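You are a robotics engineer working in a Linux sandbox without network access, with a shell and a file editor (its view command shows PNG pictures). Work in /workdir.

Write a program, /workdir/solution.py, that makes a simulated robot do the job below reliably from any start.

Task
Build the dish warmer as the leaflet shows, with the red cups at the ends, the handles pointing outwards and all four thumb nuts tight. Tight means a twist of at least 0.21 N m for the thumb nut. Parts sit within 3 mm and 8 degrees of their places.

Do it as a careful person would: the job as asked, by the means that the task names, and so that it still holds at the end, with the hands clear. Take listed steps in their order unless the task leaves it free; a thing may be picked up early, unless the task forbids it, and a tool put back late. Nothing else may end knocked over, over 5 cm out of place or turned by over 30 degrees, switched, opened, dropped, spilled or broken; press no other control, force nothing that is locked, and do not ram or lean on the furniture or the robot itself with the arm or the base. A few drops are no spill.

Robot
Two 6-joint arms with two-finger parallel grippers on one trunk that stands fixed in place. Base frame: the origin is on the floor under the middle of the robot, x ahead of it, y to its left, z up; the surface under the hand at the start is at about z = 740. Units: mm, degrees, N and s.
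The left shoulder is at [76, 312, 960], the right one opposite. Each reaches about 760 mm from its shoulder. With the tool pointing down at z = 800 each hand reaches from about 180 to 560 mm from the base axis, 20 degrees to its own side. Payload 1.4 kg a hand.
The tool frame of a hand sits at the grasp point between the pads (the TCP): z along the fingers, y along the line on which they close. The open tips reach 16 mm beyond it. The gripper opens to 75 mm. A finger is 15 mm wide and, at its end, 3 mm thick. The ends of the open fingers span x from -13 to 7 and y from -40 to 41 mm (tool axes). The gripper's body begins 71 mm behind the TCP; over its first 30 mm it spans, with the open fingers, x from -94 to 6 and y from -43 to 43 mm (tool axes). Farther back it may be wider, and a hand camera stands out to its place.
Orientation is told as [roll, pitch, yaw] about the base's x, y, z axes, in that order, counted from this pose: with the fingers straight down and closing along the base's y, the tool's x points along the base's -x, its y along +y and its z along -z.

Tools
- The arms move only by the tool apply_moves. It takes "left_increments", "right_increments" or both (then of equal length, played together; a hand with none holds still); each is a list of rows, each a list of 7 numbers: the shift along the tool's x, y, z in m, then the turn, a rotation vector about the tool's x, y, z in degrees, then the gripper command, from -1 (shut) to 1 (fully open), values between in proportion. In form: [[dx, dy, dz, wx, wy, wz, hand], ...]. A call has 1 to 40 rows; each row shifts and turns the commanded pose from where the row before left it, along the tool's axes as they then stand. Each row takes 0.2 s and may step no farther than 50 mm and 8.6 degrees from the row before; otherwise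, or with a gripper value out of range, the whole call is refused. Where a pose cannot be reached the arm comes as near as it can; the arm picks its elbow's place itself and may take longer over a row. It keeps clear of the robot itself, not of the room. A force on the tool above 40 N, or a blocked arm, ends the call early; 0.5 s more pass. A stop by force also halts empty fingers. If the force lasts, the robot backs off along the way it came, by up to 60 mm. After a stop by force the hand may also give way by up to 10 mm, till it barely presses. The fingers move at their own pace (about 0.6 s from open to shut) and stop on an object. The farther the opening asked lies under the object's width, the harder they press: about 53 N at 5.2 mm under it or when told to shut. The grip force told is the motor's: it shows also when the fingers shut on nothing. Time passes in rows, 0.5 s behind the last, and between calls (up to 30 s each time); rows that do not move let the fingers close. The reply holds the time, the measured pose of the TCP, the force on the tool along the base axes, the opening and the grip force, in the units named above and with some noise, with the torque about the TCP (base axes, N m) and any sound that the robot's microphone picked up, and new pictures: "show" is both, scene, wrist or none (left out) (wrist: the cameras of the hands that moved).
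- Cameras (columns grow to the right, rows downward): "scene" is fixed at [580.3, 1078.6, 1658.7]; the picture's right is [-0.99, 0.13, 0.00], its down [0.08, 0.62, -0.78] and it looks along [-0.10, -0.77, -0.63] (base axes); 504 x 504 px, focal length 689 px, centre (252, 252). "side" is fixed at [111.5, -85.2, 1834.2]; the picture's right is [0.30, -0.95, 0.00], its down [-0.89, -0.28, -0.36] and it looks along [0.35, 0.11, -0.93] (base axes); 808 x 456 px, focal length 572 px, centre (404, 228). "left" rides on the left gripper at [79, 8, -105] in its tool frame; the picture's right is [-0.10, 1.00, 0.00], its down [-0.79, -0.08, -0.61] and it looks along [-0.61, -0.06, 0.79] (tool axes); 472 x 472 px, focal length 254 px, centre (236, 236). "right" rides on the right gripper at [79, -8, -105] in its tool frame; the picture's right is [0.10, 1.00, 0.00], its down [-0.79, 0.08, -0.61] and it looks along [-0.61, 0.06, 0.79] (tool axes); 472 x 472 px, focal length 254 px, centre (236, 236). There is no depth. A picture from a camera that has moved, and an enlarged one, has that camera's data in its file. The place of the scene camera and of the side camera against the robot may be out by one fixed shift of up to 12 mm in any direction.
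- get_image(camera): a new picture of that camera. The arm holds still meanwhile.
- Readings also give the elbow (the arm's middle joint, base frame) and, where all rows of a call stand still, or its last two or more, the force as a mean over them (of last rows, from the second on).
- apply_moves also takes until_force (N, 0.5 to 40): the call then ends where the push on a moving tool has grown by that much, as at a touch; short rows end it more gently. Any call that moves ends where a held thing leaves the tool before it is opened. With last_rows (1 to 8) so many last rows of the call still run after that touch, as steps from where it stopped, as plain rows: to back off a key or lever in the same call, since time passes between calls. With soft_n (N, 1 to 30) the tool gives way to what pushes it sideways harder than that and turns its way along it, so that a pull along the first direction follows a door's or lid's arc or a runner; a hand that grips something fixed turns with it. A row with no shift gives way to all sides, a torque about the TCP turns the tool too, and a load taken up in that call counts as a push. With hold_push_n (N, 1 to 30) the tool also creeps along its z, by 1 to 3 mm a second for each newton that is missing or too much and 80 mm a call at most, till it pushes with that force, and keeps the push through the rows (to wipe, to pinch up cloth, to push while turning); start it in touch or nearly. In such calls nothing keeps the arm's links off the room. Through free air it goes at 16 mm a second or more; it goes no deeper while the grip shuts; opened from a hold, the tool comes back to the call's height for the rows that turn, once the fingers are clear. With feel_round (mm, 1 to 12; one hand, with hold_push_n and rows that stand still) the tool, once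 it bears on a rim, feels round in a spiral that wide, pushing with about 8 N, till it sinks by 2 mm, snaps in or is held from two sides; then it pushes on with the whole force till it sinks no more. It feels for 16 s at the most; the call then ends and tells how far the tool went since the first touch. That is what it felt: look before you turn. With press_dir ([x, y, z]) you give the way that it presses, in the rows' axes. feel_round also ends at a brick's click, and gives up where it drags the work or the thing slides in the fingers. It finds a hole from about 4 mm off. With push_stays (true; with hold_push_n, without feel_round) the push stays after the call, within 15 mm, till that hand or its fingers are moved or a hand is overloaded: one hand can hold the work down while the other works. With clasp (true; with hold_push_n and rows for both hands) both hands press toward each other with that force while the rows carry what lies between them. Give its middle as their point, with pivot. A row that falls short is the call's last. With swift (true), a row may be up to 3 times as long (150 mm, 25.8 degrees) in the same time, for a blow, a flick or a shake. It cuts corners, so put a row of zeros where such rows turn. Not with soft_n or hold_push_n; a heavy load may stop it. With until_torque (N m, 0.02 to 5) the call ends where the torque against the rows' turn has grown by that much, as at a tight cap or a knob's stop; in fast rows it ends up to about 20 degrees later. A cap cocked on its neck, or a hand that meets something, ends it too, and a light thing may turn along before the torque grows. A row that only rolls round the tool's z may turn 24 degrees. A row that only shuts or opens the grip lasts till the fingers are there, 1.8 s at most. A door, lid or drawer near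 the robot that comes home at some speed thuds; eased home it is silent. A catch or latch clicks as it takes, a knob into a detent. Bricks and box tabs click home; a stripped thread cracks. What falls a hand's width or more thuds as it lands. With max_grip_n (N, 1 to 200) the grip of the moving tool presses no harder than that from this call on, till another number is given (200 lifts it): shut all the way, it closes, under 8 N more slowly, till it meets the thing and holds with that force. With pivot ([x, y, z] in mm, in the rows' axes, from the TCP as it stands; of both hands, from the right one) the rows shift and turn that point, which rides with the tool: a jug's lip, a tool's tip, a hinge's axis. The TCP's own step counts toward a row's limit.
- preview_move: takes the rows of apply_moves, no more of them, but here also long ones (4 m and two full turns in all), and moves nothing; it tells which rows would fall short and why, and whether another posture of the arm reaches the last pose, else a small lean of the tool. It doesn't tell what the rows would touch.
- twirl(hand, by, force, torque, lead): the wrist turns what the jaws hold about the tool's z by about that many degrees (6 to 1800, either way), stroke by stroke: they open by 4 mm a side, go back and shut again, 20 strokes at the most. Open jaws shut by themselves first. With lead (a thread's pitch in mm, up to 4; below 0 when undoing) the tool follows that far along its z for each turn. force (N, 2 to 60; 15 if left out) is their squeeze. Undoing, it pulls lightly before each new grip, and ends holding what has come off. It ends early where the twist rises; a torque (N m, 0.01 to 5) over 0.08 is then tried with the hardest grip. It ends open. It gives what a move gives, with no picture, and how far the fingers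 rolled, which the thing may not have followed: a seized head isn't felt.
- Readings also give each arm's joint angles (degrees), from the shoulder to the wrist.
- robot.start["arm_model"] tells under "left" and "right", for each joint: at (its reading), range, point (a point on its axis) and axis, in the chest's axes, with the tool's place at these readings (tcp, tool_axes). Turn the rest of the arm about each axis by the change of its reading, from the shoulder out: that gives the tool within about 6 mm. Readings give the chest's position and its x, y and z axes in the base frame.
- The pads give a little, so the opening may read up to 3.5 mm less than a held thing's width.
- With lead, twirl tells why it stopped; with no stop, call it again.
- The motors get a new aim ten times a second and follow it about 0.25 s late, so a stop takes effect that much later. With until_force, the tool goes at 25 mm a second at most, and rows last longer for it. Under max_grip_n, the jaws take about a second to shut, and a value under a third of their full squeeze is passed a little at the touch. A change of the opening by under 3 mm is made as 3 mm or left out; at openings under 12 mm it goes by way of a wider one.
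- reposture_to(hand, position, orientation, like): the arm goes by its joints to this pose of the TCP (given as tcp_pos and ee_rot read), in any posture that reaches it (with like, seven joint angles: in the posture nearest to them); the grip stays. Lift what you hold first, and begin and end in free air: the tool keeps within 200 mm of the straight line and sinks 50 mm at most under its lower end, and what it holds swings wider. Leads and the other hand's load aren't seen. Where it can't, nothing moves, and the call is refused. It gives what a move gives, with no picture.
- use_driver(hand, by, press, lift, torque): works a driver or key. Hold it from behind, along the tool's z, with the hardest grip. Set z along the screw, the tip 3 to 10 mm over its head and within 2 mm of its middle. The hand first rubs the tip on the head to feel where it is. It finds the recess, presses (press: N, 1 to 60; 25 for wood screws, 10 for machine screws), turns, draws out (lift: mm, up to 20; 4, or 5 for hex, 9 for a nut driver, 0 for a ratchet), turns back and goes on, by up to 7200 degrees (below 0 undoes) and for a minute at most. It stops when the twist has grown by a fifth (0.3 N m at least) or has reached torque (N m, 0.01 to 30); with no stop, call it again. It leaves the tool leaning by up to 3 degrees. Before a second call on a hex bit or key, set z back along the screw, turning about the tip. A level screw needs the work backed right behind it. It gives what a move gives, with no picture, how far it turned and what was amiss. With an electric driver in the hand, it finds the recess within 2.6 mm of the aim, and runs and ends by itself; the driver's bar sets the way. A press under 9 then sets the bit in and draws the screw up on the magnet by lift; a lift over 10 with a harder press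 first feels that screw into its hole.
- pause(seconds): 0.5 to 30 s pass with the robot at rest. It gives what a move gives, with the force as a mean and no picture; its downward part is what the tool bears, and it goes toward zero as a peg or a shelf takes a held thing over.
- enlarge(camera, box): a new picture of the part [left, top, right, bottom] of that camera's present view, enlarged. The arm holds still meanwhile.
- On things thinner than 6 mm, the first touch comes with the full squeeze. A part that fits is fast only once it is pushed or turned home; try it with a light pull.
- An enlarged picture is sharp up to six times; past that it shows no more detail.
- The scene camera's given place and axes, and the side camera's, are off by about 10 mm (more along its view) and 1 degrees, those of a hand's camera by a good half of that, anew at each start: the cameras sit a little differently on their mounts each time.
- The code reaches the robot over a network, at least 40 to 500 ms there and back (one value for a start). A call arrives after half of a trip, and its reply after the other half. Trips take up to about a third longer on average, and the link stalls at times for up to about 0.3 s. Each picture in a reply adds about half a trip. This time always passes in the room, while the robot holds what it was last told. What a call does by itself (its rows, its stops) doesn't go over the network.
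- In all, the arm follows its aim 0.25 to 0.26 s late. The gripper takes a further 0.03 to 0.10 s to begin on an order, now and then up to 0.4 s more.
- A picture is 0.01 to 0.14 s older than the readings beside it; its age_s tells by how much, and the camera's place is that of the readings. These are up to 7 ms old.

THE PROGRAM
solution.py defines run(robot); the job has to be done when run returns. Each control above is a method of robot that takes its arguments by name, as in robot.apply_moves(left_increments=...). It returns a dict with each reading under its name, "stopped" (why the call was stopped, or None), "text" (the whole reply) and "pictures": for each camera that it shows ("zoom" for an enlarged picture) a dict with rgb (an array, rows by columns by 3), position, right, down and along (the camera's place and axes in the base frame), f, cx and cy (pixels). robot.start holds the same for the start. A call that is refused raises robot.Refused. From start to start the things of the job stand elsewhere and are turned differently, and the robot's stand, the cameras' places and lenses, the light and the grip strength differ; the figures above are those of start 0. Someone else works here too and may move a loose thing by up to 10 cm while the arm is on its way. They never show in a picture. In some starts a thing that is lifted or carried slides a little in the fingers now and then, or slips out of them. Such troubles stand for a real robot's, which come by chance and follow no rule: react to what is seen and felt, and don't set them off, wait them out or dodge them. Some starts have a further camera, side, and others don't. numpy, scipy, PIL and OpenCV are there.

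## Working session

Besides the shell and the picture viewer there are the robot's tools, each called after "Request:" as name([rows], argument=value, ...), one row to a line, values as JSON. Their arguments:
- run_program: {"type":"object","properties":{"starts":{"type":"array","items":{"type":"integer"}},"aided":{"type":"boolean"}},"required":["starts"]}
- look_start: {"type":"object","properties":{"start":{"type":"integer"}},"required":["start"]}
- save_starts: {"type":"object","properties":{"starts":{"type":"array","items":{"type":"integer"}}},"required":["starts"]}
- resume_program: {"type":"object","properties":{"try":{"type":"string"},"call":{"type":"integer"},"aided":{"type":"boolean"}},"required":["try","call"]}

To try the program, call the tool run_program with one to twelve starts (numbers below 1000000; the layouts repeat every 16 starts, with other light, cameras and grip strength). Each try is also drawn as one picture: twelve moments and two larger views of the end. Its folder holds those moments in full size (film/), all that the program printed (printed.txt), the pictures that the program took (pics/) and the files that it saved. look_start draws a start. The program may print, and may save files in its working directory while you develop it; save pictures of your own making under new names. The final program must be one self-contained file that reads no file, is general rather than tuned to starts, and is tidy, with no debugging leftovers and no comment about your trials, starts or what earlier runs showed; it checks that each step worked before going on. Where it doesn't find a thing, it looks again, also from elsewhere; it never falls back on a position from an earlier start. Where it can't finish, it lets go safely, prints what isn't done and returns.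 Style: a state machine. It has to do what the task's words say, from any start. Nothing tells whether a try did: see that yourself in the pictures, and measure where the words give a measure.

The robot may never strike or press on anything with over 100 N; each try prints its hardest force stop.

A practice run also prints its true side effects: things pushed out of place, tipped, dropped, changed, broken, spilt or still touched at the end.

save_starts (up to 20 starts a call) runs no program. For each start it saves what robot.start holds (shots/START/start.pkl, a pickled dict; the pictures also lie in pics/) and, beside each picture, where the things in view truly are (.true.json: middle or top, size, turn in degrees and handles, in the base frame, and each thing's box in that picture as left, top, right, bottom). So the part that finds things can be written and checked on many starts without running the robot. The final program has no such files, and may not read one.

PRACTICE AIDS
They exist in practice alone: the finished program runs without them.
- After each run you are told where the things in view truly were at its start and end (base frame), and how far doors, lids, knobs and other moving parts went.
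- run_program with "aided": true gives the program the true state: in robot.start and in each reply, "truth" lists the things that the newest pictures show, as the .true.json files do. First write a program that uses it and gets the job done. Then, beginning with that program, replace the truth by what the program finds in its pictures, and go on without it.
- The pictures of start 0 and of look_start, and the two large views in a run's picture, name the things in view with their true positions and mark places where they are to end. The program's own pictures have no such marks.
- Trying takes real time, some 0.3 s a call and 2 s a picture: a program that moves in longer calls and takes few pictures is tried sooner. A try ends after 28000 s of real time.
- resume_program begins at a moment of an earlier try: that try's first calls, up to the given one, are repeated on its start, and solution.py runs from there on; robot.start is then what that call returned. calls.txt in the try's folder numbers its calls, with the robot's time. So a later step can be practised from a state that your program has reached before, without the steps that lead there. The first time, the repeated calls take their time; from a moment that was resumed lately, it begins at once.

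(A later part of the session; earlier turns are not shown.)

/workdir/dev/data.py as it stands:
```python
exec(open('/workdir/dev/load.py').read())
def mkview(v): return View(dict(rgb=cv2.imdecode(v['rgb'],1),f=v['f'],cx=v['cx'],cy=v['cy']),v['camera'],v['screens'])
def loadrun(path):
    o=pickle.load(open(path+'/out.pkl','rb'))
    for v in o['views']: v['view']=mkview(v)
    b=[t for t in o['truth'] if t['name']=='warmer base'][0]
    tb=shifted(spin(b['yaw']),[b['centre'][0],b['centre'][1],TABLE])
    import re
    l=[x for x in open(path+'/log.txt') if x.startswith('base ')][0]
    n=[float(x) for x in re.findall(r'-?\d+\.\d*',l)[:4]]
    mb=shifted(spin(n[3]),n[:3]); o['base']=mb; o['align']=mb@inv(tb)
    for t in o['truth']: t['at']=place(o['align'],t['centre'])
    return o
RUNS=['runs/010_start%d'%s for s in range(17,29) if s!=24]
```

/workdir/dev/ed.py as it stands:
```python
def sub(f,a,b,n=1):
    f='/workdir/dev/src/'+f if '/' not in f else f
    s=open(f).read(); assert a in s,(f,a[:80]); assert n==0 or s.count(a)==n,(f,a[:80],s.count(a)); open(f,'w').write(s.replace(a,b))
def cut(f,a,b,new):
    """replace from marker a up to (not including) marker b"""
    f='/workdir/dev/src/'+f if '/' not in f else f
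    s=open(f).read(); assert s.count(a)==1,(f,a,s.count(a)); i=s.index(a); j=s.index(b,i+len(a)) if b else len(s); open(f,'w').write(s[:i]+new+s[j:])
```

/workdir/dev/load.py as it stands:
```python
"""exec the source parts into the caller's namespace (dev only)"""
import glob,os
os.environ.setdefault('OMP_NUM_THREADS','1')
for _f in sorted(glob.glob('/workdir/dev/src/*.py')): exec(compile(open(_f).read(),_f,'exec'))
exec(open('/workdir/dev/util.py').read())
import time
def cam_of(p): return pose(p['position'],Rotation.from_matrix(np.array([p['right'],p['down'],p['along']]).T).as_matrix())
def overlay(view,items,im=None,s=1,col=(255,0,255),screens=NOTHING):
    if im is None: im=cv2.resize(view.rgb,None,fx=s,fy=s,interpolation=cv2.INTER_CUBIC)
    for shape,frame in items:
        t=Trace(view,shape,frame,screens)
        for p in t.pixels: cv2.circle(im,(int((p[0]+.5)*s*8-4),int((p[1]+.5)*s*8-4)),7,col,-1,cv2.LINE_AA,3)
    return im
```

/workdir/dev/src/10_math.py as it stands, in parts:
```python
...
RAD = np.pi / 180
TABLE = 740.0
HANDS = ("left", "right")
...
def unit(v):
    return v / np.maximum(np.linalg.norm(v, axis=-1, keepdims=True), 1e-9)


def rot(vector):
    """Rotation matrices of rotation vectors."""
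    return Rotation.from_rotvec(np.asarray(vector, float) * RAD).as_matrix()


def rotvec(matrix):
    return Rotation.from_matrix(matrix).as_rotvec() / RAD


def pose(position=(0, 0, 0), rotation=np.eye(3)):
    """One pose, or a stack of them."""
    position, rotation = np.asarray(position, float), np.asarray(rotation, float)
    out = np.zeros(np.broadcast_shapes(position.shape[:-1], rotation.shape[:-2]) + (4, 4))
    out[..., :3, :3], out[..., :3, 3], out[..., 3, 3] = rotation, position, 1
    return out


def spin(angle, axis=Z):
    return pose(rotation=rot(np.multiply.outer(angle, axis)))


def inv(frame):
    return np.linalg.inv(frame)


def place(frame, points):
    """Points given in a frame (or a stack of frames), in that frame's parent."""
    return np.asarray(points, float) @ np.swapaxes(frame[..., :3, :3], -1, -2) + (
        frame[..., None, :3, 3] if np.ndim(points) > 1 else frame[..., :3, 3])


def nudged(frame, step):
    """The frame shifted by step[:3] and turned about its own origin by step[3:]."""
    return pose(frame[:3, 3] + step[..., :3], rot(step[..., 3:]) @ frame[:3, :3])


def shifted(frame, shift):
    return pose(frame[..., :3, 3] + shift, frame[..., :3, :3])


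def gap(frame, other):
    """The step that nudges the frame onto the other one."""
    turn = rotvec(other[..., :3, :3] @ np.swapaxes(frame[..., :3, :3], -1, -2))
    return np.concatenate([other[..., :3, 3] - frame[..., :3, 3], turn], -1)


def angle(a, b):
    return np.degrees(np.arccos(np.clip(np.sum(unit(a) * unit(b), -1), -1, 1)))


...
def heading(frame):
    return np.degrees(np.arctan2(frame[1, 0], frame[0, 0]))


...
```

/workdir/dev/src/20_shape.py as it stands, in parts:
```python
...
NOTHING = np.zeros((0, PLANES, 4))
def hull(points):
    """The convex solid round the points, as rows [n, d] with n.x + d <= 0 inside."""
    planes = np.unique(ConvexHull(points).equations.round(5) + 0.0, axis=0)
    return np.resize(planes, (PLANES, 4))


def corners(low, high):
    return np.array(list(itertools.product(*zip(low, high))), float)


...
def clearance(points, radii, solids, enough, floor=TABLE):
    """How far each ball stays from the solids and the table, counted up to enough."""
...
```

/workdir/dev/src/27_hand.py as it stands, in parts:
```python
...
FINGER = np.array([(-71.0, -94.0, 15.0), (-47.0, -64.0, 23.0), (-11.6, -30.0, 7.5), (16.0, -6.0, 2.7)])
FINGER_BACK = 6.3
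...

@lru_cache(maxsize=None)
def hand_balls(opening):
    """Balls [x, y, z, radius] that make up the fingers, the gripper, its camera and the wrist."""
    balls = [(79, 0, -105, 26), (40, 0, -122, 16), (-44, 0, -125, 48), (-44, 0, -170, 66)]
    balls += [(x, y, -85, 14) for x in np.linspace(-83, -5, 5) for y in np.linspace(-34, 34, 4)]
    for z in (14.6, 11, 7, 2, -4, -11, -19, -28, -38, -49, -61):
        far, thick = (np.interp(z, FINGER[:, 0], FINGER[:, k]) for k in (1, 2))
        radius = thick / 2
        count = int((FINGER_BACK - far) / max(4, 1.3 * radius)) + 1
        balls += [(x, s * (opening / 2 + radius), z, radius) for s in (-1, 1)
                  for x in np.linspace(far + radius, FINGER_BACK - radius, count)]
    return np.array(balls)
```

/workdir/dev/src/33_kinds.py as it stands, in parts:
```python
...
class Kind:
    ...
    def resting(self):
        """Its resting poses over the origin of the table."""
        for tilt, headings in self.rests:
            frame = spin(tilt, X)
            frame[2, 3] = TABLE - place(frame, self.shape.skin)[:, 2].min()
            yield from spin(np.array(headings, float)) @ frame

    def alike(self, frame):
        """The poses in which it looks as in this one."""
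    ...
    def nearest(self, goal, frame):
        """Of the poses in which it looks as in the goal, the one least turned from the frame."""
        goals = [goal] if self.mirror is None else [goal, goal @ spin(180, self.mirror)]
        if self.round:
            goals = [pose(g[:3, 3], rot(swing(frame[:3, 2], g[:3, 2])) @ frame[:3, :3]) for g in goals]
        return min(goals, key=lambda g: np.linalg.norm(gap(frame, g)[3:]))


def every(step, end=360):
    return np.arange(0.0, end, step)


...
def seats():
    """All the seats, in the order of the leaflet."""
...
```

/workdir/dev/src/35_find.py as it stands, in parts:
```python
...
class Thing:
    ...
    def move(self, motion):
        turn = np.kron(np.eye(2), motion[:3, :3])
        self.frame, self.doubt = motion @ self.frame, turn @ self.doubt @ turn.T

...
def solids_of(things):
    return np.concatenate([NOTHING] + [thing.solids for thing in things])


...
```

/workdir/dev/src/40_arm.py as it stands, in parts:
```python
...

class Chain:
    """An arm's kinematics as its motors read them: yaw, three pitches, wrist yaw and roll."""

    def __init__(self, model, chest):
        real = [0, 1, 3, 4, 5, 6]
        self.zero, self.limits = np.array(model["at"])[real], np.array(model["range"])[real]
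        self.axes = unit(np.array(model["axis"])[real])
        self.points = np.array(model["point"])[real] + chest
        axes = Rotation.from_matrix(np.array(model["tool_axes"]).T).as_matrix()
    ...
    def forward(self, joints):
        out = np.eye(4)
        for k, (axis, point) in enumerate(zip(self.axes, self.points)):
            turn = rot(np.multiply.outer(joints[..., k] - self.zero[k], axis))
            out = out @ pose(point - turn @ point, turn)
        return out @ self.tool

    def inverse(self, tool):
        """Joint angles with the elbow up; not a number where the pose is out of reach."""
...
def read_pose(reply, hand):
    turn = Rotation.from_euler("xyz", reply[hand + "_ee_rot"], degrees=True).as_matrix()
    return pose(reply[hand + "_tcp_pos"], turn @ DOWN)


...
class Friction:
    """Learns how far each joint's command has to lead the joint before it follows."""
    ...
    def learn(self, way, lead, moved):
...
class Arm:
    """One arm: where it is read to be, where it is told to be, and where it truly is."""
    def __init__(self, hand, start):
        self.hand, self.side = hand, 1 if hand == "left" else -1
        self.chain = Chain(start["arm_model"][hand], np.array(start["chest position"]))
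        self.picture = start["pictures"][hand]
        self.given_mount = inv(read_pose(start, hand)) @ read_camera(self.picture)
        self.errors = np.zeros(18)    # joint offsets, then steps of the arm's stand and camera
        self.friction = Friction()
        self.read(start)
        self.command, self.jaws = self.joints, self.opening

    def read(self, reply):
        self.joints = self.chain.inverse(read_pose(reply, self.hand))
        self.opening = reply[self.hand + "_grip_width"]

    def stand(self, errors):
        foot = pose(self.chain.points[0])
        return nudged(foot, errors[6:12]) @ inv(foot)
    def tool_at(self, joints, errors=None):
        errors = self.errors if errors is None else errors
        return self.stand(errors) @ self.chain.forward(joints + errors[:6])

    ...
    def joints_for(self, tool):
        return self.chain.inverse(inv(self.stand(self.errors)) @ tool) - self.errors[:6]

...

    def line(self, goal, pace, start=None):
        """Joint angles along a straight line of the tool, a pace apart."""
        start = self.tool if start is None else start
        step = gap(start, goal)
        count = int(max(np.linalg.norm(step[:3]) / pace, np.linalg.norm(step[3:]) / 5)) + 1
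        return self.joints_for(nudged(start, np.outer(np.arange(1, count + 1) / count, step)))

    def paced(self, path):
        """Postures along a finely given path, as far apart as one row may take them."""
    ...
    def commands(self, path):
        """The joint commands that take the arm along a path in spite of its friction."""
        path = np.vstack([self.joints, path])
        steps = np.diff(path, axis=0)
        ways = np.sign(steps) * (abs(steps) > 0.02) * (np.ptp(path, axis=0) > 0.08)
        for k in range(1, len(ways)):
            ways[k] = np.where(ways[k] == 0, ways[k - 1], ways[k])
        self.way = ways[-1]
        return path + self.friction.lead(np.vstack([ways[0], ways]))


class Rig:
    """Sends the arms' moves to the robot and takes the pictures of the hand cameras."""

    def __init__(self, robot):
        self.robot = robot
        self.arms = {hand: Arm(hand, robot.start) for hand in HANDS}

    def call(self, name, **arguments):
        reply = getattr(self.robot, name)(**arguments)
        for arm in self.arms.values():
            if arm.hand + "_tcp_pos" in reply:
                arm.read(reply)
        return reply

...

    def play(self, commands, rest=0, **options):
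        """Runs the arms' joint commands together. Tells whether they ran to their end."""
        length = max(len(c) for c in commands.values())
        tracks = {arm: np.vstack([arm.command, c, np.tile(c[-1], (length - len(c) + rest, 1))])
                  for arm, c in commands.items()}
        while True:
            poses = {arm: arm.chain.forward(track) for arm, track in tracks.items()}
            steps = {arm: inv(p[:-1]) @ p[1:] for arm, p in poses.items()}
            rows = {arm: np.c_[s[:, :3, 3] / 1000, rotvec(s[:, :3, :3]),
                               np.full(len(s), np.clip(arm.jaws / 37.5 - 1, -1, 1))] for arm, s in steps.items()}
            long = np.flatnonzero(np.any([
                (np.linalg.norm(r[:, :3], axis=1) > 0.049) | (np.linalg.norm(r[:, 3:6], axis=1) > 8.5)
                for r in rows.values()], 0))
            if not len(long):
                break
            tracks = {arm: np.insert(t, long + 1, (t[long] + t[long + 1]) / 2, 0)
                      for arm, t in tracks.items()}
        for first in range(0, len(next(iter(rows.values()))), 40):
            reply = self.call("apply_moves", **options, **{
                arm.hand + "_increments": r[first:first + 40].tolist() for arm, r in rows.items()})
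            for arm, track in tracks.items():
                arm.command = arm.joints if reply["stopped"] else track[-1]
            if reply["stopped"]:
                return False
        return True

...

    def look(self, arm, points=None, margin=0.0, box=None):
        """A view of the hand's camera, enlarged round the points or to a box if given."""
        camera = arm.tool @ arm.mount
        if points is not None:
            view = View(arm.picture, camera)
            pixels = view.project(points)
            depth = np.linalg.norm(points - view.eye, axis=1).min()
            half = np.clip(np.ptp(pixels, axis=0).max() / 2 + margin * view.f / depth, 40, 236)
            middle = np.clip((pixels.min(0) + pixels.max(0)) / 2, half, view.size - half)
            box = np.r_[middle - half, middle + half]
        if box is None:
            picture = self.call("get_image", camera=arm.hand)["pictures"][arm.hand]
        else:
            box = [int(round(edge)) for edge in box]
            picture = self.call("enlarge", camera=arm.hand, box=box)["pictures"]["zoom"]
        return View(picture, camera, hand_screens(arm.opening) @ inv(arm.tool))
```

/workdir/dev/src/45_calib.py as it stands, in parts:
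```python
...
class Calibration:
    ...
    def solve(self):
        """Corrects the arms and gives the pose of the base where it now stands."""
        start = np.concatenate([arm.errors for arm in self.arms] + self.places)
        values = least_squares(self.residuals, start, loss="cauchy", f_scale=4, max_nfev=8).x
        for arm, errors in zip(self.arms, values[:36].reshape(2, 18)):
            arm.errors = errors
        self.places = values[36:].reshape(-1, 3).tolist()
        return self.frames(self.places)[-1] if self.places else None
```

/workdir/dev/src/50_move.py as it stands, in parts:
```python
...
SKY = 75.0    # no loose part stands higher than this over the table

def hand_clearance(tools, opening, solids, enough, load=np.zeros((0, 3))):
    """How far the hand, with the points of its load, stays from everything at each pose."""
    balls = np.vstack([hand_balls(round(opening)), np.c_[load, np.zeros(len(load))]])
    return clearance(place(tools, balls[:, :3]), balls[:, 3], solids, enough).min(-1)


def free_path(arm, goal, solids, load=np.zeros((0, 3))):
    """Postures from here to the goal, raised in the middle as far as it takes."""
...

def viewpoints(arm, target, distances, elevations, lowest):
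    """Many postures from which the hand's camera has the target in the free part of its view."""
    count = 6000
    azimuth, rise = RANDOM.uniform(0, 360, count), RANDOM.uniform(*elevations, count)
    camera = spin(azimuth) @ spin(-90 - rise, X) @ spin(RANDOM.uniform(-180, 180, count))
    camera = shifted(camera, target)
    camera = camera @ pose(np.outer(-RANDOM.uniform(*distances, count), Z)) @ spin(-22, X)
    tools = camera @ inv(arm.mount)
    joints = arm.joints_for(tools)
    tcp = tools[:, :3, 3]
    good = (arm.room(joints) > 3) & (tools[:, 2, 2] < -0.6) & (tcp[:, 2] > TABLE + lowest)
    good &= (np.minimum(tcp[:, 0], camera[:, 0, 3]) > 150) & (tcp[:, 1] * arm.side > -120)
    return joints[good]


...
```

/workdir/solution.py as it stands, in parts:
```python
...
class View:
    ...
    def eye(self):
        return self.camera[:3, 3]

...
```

```bash
cd /workdir; cat > /tmp/e.py <<'E'
exec(open('/workdir/dev/ed.py').read())
cut('27_hand.py','@lru_cache(maxsize=None)',None,'''@lru_cache(maxsize=None)
def hand_balls():
    """Balls that make up the shut hand, its camera and its wrist: [x, y, z, radius, finger]."""
    balls = [(79, 0, -105, 26, 0), (40, 0, -122, 16, 0), (-44, 0, -125, 48, 0), (-44, 0, -170, 66, 0)]
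    balls += [(x, y, -85, 14, 0) for x in np.linspace(-83, -5, 5) for y in np.linspace(-34, 34, 4)]
    for z in (14.6, 11, 7, 2, -4, -11, -19, -28, -38, -49, -61):
        far, thick = (np.interp(z, FINGER[:, 0], FINGER[:, k]) for k in (1, 2))
        radius = thick / 2
        count = int((FINGER_BACK - far) / max(5, 1.5 * radius)) + 1
        balls += [(x, s * radius, z, radius, s) for s in (-1, 1)
                  for x in np.linspace(far + radius, FINGER_BACK - radius, count)]
    return np.array(balls)


def hand_clearance(tools, opening, solids, enough):
    """How far the hand stays from everything at each of its poses."""
    balls = hand_balls()
    apart = np.reshape(opening, (-1, 1)) / 2 * tools[:, :3, 1]
    points = place(tools, balls[:, :3]) + balls[:, 4:] * apart[:, None]
    return clearance(points, balls[:, 3], solids, enough).min(-1)
''')
cut('50_move.py','def hand_clearance(','def viewpoints(','''def free_path(arm, goal, solids):
    """Postures from here to the goal, raised in the middle as far as it takes."""
    share = np.linspace(0, 1, 31)
    floor = hull(corners((-500, -1000, 0), (1200, 1000, TABLE + SKY - 25)))
    solids = np.concatenate([solids, floor[None]])
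    best = None
    for lift in (0, 4, 9, 15, 22, 30, 40):
        bump = lift * np.sin(np.pi * share) ** 0.6
        path = arm.joints + np.outer(share, goal - arm.joints) + np.outer(bump, [0, -1, 0.4, 0, 0, 0])
        tools = arm.tool_at(path)
        room = hand_clearance(tools, max(arm.opening, arm.jaws), solids, 30)
        if arm.load:
            skin = place(tools @ inv(arm.tool), arm.load.skin)
            room = np.minimum(room, clearance(skin, 0, solids, 30).min(-1))
        wanted = np.minimum(30, np.minimum(room[0] + 150 * share, room[-1] + 150 * (1 - share)))
        spare = (room - wanted).min()
        if best is None or spare > best[0]:
            best = spare, path
        if spare > -2:
            break
    return arm.paced(best[1])


''')
sub('40_arm.py','''        self.friction = Friction()
        self.read(start)
''','''        self.friction = Friction()
        self.load, self.burden = None, 0.0    # the thing in the hand, and the weight borne
        self.read(start)
''')
sub('40_arm.py','''        self.joints = self.chain.inverse(read_pose(reply, self.hand))
''','''        joints = self.chain.inverse(read_pose(reply, self.hand))
        if self.load:
            self.load.move(self.tool_at(joints) @ inv(self.tool))
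        self.joints = joints
''')
sub('40_arm.py','''    def line(self, goal, pace, start=None):
        """Joint angles along a straight line of the tool, a pace apart."""
        start = self.tool if start is None else start
        step = gap(start, goal)
        count = int(max(np.linalg.norm(step[:3]) / pace, np.linalg.norm(step[3:]) / 5)) + 1
        return self.joints_for(nudged(start, np.outer(np.arange(1, count + 1) / count, step)))
''','''    def sag(self, joints):
        """How far the burden bends the joints at each of these postures."""
        rise = self.chain.forward(joints[..., None, :] + 0.01 * np.eye(6))[..., 2, 3]
        lever = (rise - self.chain.forward(joints)[..., None, 2, 3]) / (0.01 * RAD) / 1000
        return self.burden * lever / STIFFNESS
''')
sub('40_arm.py','return path + self.friction.lead(np.vstack([ways[0], ways]))','return path + self.sag(path) + self.friction.lead(np.vstack([ways[0], ways]))')
sub('40_arm.py','''class Chain:''','''STIFFNESS = np.array([1.4, 1.4, 1.4, 0.7, 0.2, 0.2])    # of the joints, in N m a degree


class Setback(Exception):
    """A step has not gone as it was meant to."""


class Chain:''')
cut('40_arm.py','    def play(self','    def look(self','''    def play(self, commands, rest=0):
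        """Runs the arms' joint commands together."""
        length = max(len(c) for c in commands.values())
        tracks = {arm: np.vstack([arm.command, c, np.tile(c[-1], (length - len(c) + rest, 1))])
                  for arm, c in commands.items()}
        if not all(np.isfinite(track).all() for track in tracks.values()):
            raise Setback("a pose is out of reach")
        while True:
            rows = {arm: arm.rows(track) for arm, track in tracks.items()}
            long = np.flatnonzero(np.any([
                (np.linalg.norm(r[:, :3], axis=1) > 0.049) | (np.linalg.norm(r[:, 3:6], axis=1) > 8.5)
                for r in rows.values()], 0))
            if not len(long):
                break
            tracks = {arm: np.insert(t, long + 1, (t[long] + t[long + 1]) / 2, 0)
                      for arm, t in tracks.items()}
        for first in range(0, len(next(iter(rows.values()))), 40):
            reply = self.call("apply_moves", **{
                arm.hand + "_increments": r[first:first + 40].tolist() for arm, r in rows.items()})
            if reply["stopped"]:
                raise Setback(reply["stopped"])
        for arm, track in tracks.items():
            arm.command = track[-1]

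    def follow(self, paths, free=True):
        """Takes the arms along paths of joint angles; free says that they touch nothing."""
        before = {arm: arm.joints for arm in paths}
        self.play({arm: arm.commands(path) for arm, path in paths.items()}, rest=2)
        for arm in paths:
            log('   ', arm.hand, len(paths[arm]), 'free' if free else 'touch', 'miss', gap(arm.tool_at(paths[arm][-1]), arm.tool), 'lead', arm.command - arm.joints, 'F', self.last[arm.hand + '_contact_force'], 'w', arm.opening)  #dev
            if free:
                lead = arm.command - arm.joints - arm.sag(arm.joints)
                arm.friction.learn(arm.way, lead, arm.joints - before[arm])

    def glide(self, goals, pace=14.0, free=True):
        """Takes the tools in step along straight lines, each through its list of poses."""
        paths, tools = {arm: [] for arm in goals}, {arm: arm.tool for arm in goals}
        for stage in zip(*goals.values()):
            steps = np.array([gap(tools[arm], goal) for arm, goal in zip(goals, stage)])
            count = int(max(np.linalg.norm(steps[:, :3], axis=1).max() / pace,
                            np.linalg.norm(steps[:, 3:], axis=1).max() / 5)) + 1
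            for arm, step, goal in zip(goals, steps, stage):
                line = nudged(tools[arm], np.outer(np.arange(1, count + 1) / count, step))
                paths[arm] += list(arm.joints_for(line))
                tools[arm] = goal
        self.follow({arm: np.array(path) for arm, path in paths.items()}, free)

    def jaws(self, openings, relax=False):
        """Opens or shuts the hands; relax takes off whatever the arms press with."""
        if relax:
            self.play({arm: arm.joints[None] + arm.friction.lead(0) for arm in openings})
        for arm, opening in openings.items():
            arm.jaws = opening
        self.play({arm: arm.command[None] for arm in openings}, rest=1)

''')
sub('40_arm.py','''

class Rig:''','''
    def rows(self, track):
        """Joint commands as the rows of a move."""
        tools = self.chain.forward(track)
        steps = inv(tools[:-1]) @ tools[1:]
        grip = np.full(len(steps), np.clip(self.jaws / 37.5 - 1, -1, 1))
        return np.c_[steps[:, :3, 3] / 1000, rotvec(steps[:, :3, :3]), grip]


class Rig:''')
sub('40_arm.py','''        reply = getattr(self.robot, name)(**arguments)
''','''        reply = getattr(self.robot, name)(**arguments)
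        called(self, name, arguments, reply)  #dev
''')
sub('40_arm.py','+ margin * view.f / depth, 40, 236)','+ margin * view.f / depth, 75, 236)')
sub('45_calib.py','''        values = least_squares(self.residuals, start, loss="cauchy", f_scale=4, max_nfev=8).x
''','''        values = least_squares(self.residuals, start, max_nfev=4).x
        values = least_squares(self.residuals, values, loss="soft_l1", f_scale=3, max_nfev=4).x
''')
E
python3 /tmp/e.py
cat > dev/src/60_plan.py <<'E'


# ---------------------------------------------------------------- choosing grasps

SPARE = 14.0      # by how much the fingers open wider than the thing they go for
LOOSE = 8.0       # by how much they open to let it go
TOO_RISKY = 0.6


@dataclass
class Grasps:
    """Poses of the tool in the frame of a thing, with their sites, widths and risks of failing."""
    frames: np.ndarray
    sites: np.ndarray
    widths: np.ndarray
    risks: np.ndarray


@lru_cache(maxsize=None)
def grasps_of(kind):
    rows = []
    for (index, site), sign, pitch in itertools.product(
            enumerate(kind.sites), (1,) if kind.round else (1, -1), every(7.5 if site_step(kind) else 15)):
        axis, start = sign * site.axis, X if site.axis[2] else -Z
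        turn = rot(pitch * axis) @ np.c_[np.cross(axis, start), axis, start]
        tip = 7.0 if abs(turn[2, 2]) > 0.9 else 4.5
        depths = [d for d in (-2, -0.5, 1, 3, 5, 8, 14, 22) if site.height / 2 - 25 < d < site.height - 4]
        for depth in depths[-5:] if site.height else [None]:
            point, risk = site.point, 0.0
            if depth is not None:
                point = point - np.sign(turn[2, 2]) * (site.height / 2 - depth) * Z
                risk = np.exp(-(depth + tip) / 2.5)
            off_centre = 0 if kind.weight else np.linalg.norm(point) / 1500
            rows.append((pose(point - (16 - tip) * turn[:, 2], turn), index, site.width, risk + off_centre))
    return Grasps(*map(np.array, zip(*rows)))


def site_step(kind):
    return kind is not BASE


def backed_off(tools):
    """Where the hand waits and looks before it goes down to these poses."""
    return shifted(tools, 22 * Z + 45 * unit(Z - tools[..., :3, 2]))


def stage_risk(arm, tools, openings, solids, scale):
    """The risk of running out of reach or of touching something; scale is the likely error."""
    room = arm.room(arm.joints_for(tools))
    risk = np.where(room > 0, 0.1 * np.exp(-np.maximum(room, 0) / 4), np.inf)
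    able = np.isfinite(risk)
    if able.any():
        clear = hand_clearance(tools[able], openings[able], solids, 4 * scale)
        risk[able] += np.where(clear > 0, 0.3 * (np.exp(-np.maximum(clear, 0) / scale) - np.exp(-4)), np.inf)
    return risk


def risks_of(arm, tools, openings, solids, rises, wanted=True):
    """The risk of coming down to each tool pose from these heights, or from backed off."""
    lean = angle(tools[..., :3, 2], -Z)
    risk = np.where(wanted & (lean < 56), 0.04 * (lean / 45) ** 2, np.inf)
    openings = np.broadcast_to(np.minimum(openings, 75), risk.shape)
    for rise in rises:
        live = np.isfinite(risk)
        if live.any():
            raised = backed_off(tools[live]) if rise is None else shifted(tools[live], rise * Z)
            risk[live] += stage_risk(arm, raised, openings[live], solids, 1.5 if rise == 0 else 2.5)
    return risk


def best_of_alike(risk, tools):
    """For each grasp its least risk over the like poses of the thing, and the tool's pose for it."""
    return risk.min(0), tools[risk.argmin(0), np.arange(risk.shape[1])]


def pick_risks(arm, thing, solids, wanted=True):
    grasps = grasps_of(thing.kind)
    tools = thing.kind.alike(thing.frame)[:, None] @ grasps.frames
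    if not thing.kind.round:
        solids = np.concatenate([solids, thing.solids])
    risk = risks_of(arm, tools, grasps.widths + SPARE, solids, (0, 9, 24, None), wanted)
    return best_of_alike(risk + grasps.risks, tools)


def put_risks(arm, kind, frame, entry, solids, wanted=True):
    grasps = grasps_of(kind)
    tools = kind.alike(frame)[:, None] @ grasps.frames
    rises = sorted({0, 9, max(9, entry / 2), entry + 25})
    return best_of_alike(risks_of(arm, tools, grasps.widths + LOOSE, solids, rises, wanted), tools)


def seat_risks(arm, seat, base, solids):
    """A nut has to be held from straight above, since the hand goes on to turn it."""
    wanted = grasps_of(NUT).frames[:, 2, 2] < -0.999 if seat.kind is NUT else True
    frame = shifted(base.frame @ seat.frame, seat.drop * Z)
    return put_risks(arm, seat.kind, frame, seat.entry - seat.drop, solids, wanted)


@dataclass
class Plan:
    """One hand takes a thing and puts it in its seat, or down where it is better to take."""
    risk: float
    arm: Arm
    thing: Thing
    width: float
    pick: np.ndarray
    put: np.ndarray
    direct: bool = True


def join(arm, thing, picks, puts, more=0.0):
    risk = picks[0] + puts[0]
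    k = risk.argmin()
    return Plan(risk[k] + more, arm, thing, grasps_of(thing.kind).widths[k], picks[1][k], puts[1][k])


def free_spots(kind, solids, near):
    """Some places on the bare table to set a thing down, the handiest first."""
    spots = np.array([(x, y, TABLE) for x in range(240, 481, 15) for y in range(-390, 391, 15)], float)
    size = np.hypot(*np.ptp(kind.shape.skin, axis=0)[:2]) / 2 if kind is HANDLE else 28
    room = clearance(spots + 4 * Z, size, solids, 60, -np.inf)
    cost = np.where(room > 12, np.linalg.norm(spots - near, axis=1) - 3 * room, np.inf)
    chosen = []
    while np.isfinite(cost.min()) and len(chosen) < 5:
        chosen.append(spots[cost.argmin()])
        cost[np.linalg.norm(spots - chosen[-1], axis=1) < 70] = np.inf
    return chosen


def plan_part(arms, things, seat, base, solids_without):
    """The safest way to get one of the things into the seat or, failing that, closer to it."""
    puts = {arm: seat_risks(arm, seat, base, solids_without(None)) for arm in arms}
    picks = {(arm, thing): pick_risks(arm, thing, solids_without(thing)) for arm in arms for thing in things}
    best = min((join(arm, thing, pick, puts[arm], 0.7 - thing.merit if thing.merit < 0.7 else 0)
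                for (arm, thing), pick in picks.items()), key=lambda plan: plan.risk)
    if best.risk < 0.35:
        return best
    kind, goal = seat.kind, place(base.frame, seat.frame[:3, 3] * [1, 1, 0])
    for tilt, _ in kind.rests[:1] if kind is NUT else kind.rests:
        rest = next(replace(kind, rests=[(tilt, [0])]).resting())
        headings = [0] if kind.round and not tilt else every(45)
        for spot, turn in itertools.product(free_spots(kind, solids_without(None), goal), headings):
            staged = Thing(kind, shifted(spin(turn) @ rest, spot - TABLE * Z))
            later = min(join(arm, staged, pick_risks(arm, staged, solids_without(None), np.isfinite(
                puts[arm][0])), puts[arm]).risk for arm in arms)
            for arm in arms if later + 0.15 < best.risk else ():
                wanted = np.any([np.isfinite(picks[arm, thing][0]) for thing in things], 0)
                down = put_risks(arm, kind, staged.frame, 0, solids_without(None), wanted)
                plans = [replace(join(arm, thing, picks[arm, thing], down, later / 2 + 0.15), direct=False)
                         for thing in things]
                best = min([best] + plans, key=lambda plan: plan.risk)
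            if best.risk < 0.45:
                return best
    return best


def underside(thing):
    """Points all over the bottom of the box round a thing, in its frame."""
    low, high = thing.kind.shape.skin.min(0), thing.kind.shape.skin.max(0)
    return np.array([(x, y, low[2]) for x in np.linspace(low[0], high[0], 23)
                     for y in np.linspace(low[1], high[1], 9)])


def between(start, end, count):
    return nudged(start, np.outer(np.linspace(0, 1, count), gap(start, end)))


def plan_pair(arms, thing, route, solids):
    """The least risk with which both hands carry a thing along a route, and their grasps."""
    grasps, risks = grasps_of(thing.kind), []
    for arm in arms:
        risk = risks_of(arm, thing.frame @ grasps.frames, grasps.widths + SPARE,
                        np.concatenate([solids, thing.solids]), (0, 9, 24, None)) + grasps.risks
        later = risks_of(arm, route[:, None] @ grasps.frames, grasps.widths + LOOSE, solids, (0,),
                         np.isfinite(risk))
        last = risks_of(arm, route[-1] @ grasps.frames, grasps.widths + LOOSE, solids, (45,),
                        np.isfinite(risk))
        risks.append(risk + later.max(0) + last / 2)
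    best = np.inf, None
    for sites in itertools.permutations(range(len(thing.kind.sites)), 2):
        a, b = (thing.kind.sites[k].point[:2] for k in sites)
        if np.linalg.norm(a - b) > 200:
            lopsided = abs(a[0] * b[1] - a[1] * b[0]) / np.linalg.norm(a - b) * thing.kind.weight / 1000
            chosen = [np.where(grasps.sites == k, risk, np.inf) for k, risk in zip(sites, risks)]
            risk = sum(r.min() for r in chosen) + 3 * lopsided
            if risk < best[0]:
                frames = [grasps.frames[r.argmin()] for r in chosen]
                if hands_apart(route @ frames[0], route @ frames[1]):
                    best = risk, dict(zip(arms, frames))
    return best


def hands_apart(left, right):
    """Whether the hands keep clear of each other and the arms stay uncrossed."""
    balls = hand_balls()[:24]
    apart = np.linalg.norm(place(left, balls[:, :3])[:, None] - place(right, balls[:, :3])[:, :, None], axis=-1)
    return (apart - balls[:, 3] - balls[:, 3:4]).min() > 30 and (left - right)[:, 1, 3].min() > 0


def plan_shift(arms, thing, goals, solids):
    """A route on which both hands take a thing to one of the goals, or part of the way there."""
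    points, best = underside(thing), (np.inf, None, None)

    def room(frames):
        return clearance(place(frames, points), 0, solids, 40, -np.inf).min(-1)

    goals, costs = map(np.array, zip(*goals))
    costs = costs + 0.5 * np.exp(-room(shifted(goals, 4 * Z)) / 10)
    sides = np.sign(np.array([gap(thing.frame, goal)[5] for goal in goals]))
    for share in (1, 0.6, 0.35):
        for goal in [goals[np.where(sides == side, costs, np.inf).argmin()] for side in set(sides)]:
            goal = nudged(thing.frame, share * gap(thing.frame, goal))
            for height in (8, 40, 75):
                route = shifted(between(thing.frame, goal, 9), height * Z)
                needed = min(8, room(route[:1])[0] - 1)
                if room(shifted(route, -4 * Z)).min() > needed - 4 and room(shifted(goal[None], 4 * Z)) > 4:
                    route = np.concatenate([route, goal[None]])
                    risk, holds = plan_pair(arms, thing, route, solids)
                    best = min(best, (risk + height / 400, holds, route), key=lambda plan: plan[0])
                    break
        if best[0] < 2 * TOO_RISKY:
            break
    return best
E
cat > dev/devlog.py <<'E'

# ---- dev only: logging, pictures, checkpoints
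import pickle, time, sys, os, types
np.set_printoptions(precision=2, suppress=True, linewidth=250)
LOG = open('log.txt', 'w', buffering=1); SHOTS = open('shots.pkl', 'wb'); DEV = dict(calls=0, shots=0, time=0)
def log(*a): print(*['%.2f' % x if isinstance(x, float) else x for x in a], file=LOG)
def keep(view, **k):
    return dict(rgb=cv2.imencode('.png', view.rgb)[1], f=view.f, cx=view.centre[0] + .5, cy=view.centre[1] + .5, camera=view.camera, screens=view.screens, **k)
def shot(view, kind=None, frame=None, screens=NOTHING, tag=''):
    pickle.dump(keep(view, kind=kind and kind.name, frame=frame, more=screens.astype(np.float32), tag=tag, call=DEV['calls']), SHOTS); SHOTS.flush(); DEV['shots'] += 1
    return '#%d' % (DEV['shots'] - 1)
def called(rig, name, arguments, reply):
    DEV['calls'] += 1; DEV['time'] = reply.get('time', DEV['time'])
    if 'left_tcp_pos' in reply: rig.last = {k: v for k, v in reply.items() if k not in ('pictures', 'truth')}
    if name == 'twirl' or reply.get('stopped'): log('    !!', name, reply.get('stopped'), '|', ' '.join(l for l in reply['text'].split('\n') if not l.startswith(('left_', 'right_', 'chest', 'time')))[:400])
    for k in reply:
        if 'sound' in k or 'heard' in k: log('    !! sound', k, reply[k])
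ALLKINDS = lambda: [BASE] + PARTS + BOARDS
class P(pickle.Pickler):
    def persistent_id(self, o):
        if isinstance(o, Kind): return 'K%d' % ALLKINDS().index(o)
        if isinstance(o, type) and globals().get(o.__name__) is o and o.__module__ == __name__: return 'C' + o.__name__
        if o is DEV.get('robot'): return 'R'
        if isinstance(o, State): return 'S' + o.name
    def reducer_override(self, o):
        if not isinstance(o, type) and type(o).__module__ == __name__ and hasattr(o, '__dict__') and not callable(o):
            return object.__new__, (type(o),), {k: v for k, v in o.__dict__.items() if k not in ('views',)}
        return NotImplemented
class U(pickle.Unpickler):
    def persistent_load(self, p):
        return ALLKINDS()[int(p[1:])] if p[0] == 'K' else globals()[p[1:]] if p[0] == 'C' else State[p[1:]] if p[0] == 'S' else DEV['robot']
def checkpoint(job, state):
    DEV['robot'] = job.rig.robot
    log('==', state.name, 'call', DEV['calls'], 't', DEV['time'], 'cpu', time.process_time())
    if state.name in ('CHOOSE', 'FIT', 'TIGHTEN', 'SURVEY'):
        with open('state%04d.pkl' % DEV['calls'], 'wb') as f: P(f).dump((job, state, DEV['calls']))
def resumed(robot):
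    DEV['robot'] = robot
    if robot.start.get('time', 0) > 0.5:
        job, state, DEV['calls'] = U(open(open('/workdir/dev/resume.txt').read().strip(), 'rb')).load()
        fresh = seats(); job.todo = fresh[len(fresh) - len(job.todo):]; job.filled = fresh[:len(job.filled)]
        return job, state
    return Job(robot), State.CALIBRATE
E
python3 - <<'E'
s=open('/workdir/dev/load.py').read()
s=s.replace("for _f in sorted","def log(*a): pass\ndef shot(*a,**k): return ''\nfor _f in sorted")
open('/workdir/dev/load.py','w').write(s)
E
cat > dev/t_plan.py <<'E'
exec(open('/workdir/dev/data.py').read())
import sys
K=PARTS+BOARDS
WALLS=np.array([hull(corners((-200,-400,0),(125,400,1400))),hull(corners((750,-330,0),(900,330,1000)))])
def desc(arm,T): return 'lean %.0f q6 %.0f'%(angle(T[:3,2],-Z),arm.joints_for(T)[5])
for i in map(int,sys.argv[1:]):
    o=loadrun(RUNS[i]); st=pickle.load(open('shots/%d/start.pkl'%(int(RUNS[i][-2:])%16),'rb')); arms=[Arm(h,st) for h in HANDS]
    things=[Thing(K[a],b,None,c) for a,b,c in pickle.load(open('/tmp/found%d.pkl'%i,'rb')) if c>.585 or a==7]; base=Thing(BASE,o['base'])
    t=time.time()
    goals=[(shifted(spin(h),[x,y,TABLE]),abs(x-320)/400+abs(y)/300) for h in (-90,90) for x in range(270,351,10) for y in range(-40,41,10)]
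    risk,holds,route=plan_shift(arms,base,goals,np.concatenate([solids_of(things),WALLS]))
    print(RUNS[i],'base',base.frame[:2,3],'%.0f'%heading(base.frame),'risk %.2f'%risk,route[-1][:2,3],'%.0f'%heading(route[-1]),'h',route[0][2,3]-740,[desc(a,base.frame@g) for a,g in holds.items()],'%.1fs'%(time.time()-t))
    base.frame=route[-1]; filled=[]; s=''
    def without(x): return np.concatenate([solids_of([t for t in things+filled+[base] if t is not x]),WALLS])
    for seat in seats():
        t=time.time(); cand=[x for x in things if x.kind is seat.kind]
        if not cand: continue
        if seat.kind is GRID:
            g=cand[0]; goal=GRID.nearest(base.frame@seat.frame,g.frame); route=np.array([shifted(g.frame,30*Z),shifted(goal,60*Z),goal])
            r,h=plan_pair(arms,g,route,without(g)); s+=' GRID %s %.2f %s;'%(g.frame[:2,3].round(),r,[(desc(a,g.frame@x),x[:2,3].round()) for a,x in h.items()] if h else ''); th=g
        else:
          for k in range(3):
            p=plan_part(arms,cand,seat,base,without); th=p.thing
            s+=' %s %s %.2f %.0f/%.0f%s (%.0fs);'%(seat.kind.name[:3],p.arm.hand[0],p.risk,angle(p.pick[:3,2],-Z),angle(p.put[:3,2],-Z),'' if p.direct else ' relay',time.time()-t)
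            if p.direct: break
            th.frame=p.put@inv(p.pick)@th.frame
        things.remove(th); filled.append(Thing(seat.kind,base.frame@seat.frame))
    print(s,flush=True)
E
(timeout 550 python3 dev/t_plan.py 0 & timeout 550 python3 dev/t_plan.py 4; wait)
```

```text
runs/010_start17 base [503.82 -51.62] -90 risk 0.18 [280.   0.] -90 h 40.0 ['lean 0 q6 -87', 'lean 15 q6 -8'] 0.3s
 red l 0.01 1/0 (0s); blu l 0.02 1/0 (0s); blu l 0.02 1/0 (0s); red l 0.02 8/8 (0s); tea l 0.11 2/0 (0s); tea l 0.11 1/0 (0s); tea l 0.11 1/0 (0s); tea l 0.11 1/0 (0s); snu r 0.10 1/0 (0s); pil l 0.02 22/22 (1s); pil l 0.04 30/30 (0s); pil l 0.04 30/30 (0s); pil l 0.09 45/45 (0s); GRID [645. -72.] 0.85 [('lean 45 q6 16', array([145., -29.])), ('lean 30 q6 9', array([-145.,    6.]))]; han r 0.09 8/8 (0s); han r 0.40 30/38 relay (0s); han r 0.18 15/15 (1s); thu r 0.37 25/0 (0s); thu r 0.08 5/0 (0s); thu r 0.11 5/0 (0s); thu r 0.13 4/0 (0s);
runs/010_start21 base [459.4  76.2] -4 risk 0.18 [320.   0.] -90 h 8.0 ['lean 0 q6 72', 'lean 45 q6 -13'] 0.3s
 red l 0.02 1/0 (0s); blu l 0.02 2/0 (0s); blu l 0.03 1/0 (0s); red l 0.03 7/8 (0s); tea l 0.15 14/15 (0s); tea l 0.16 14/15 (0s); tea l 0.17 21/22 (0s); tea l 0.17 21/23 (0s); snu r 0.13 16/15 (0s); pil l 0.04 30/30 (0s); pil l 0.04 31/30 (0s); pil l 0.06 37/38 (0s); pil l 0.41 45/30 relay (2s); pil r 0.31 38/53 (2s); GRID [711.  20.] 0.49 [('lean 45 q6 9', array([145.,   8.])), ('lean 45 q6 13', array([-145.,    8.]))]; han r 0.10 15/15 (0s); han r 0.60 39/45 relay (1s); han l 0.06 0/0 (1s); thu r 0.34 18/22 relay (0s); thu l 0.04 0/0 (1s); thu r 0.16 4/0 (0s); thu r 0.13 5/0 (0s); thu r 0.15 5/0 (0s);
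```

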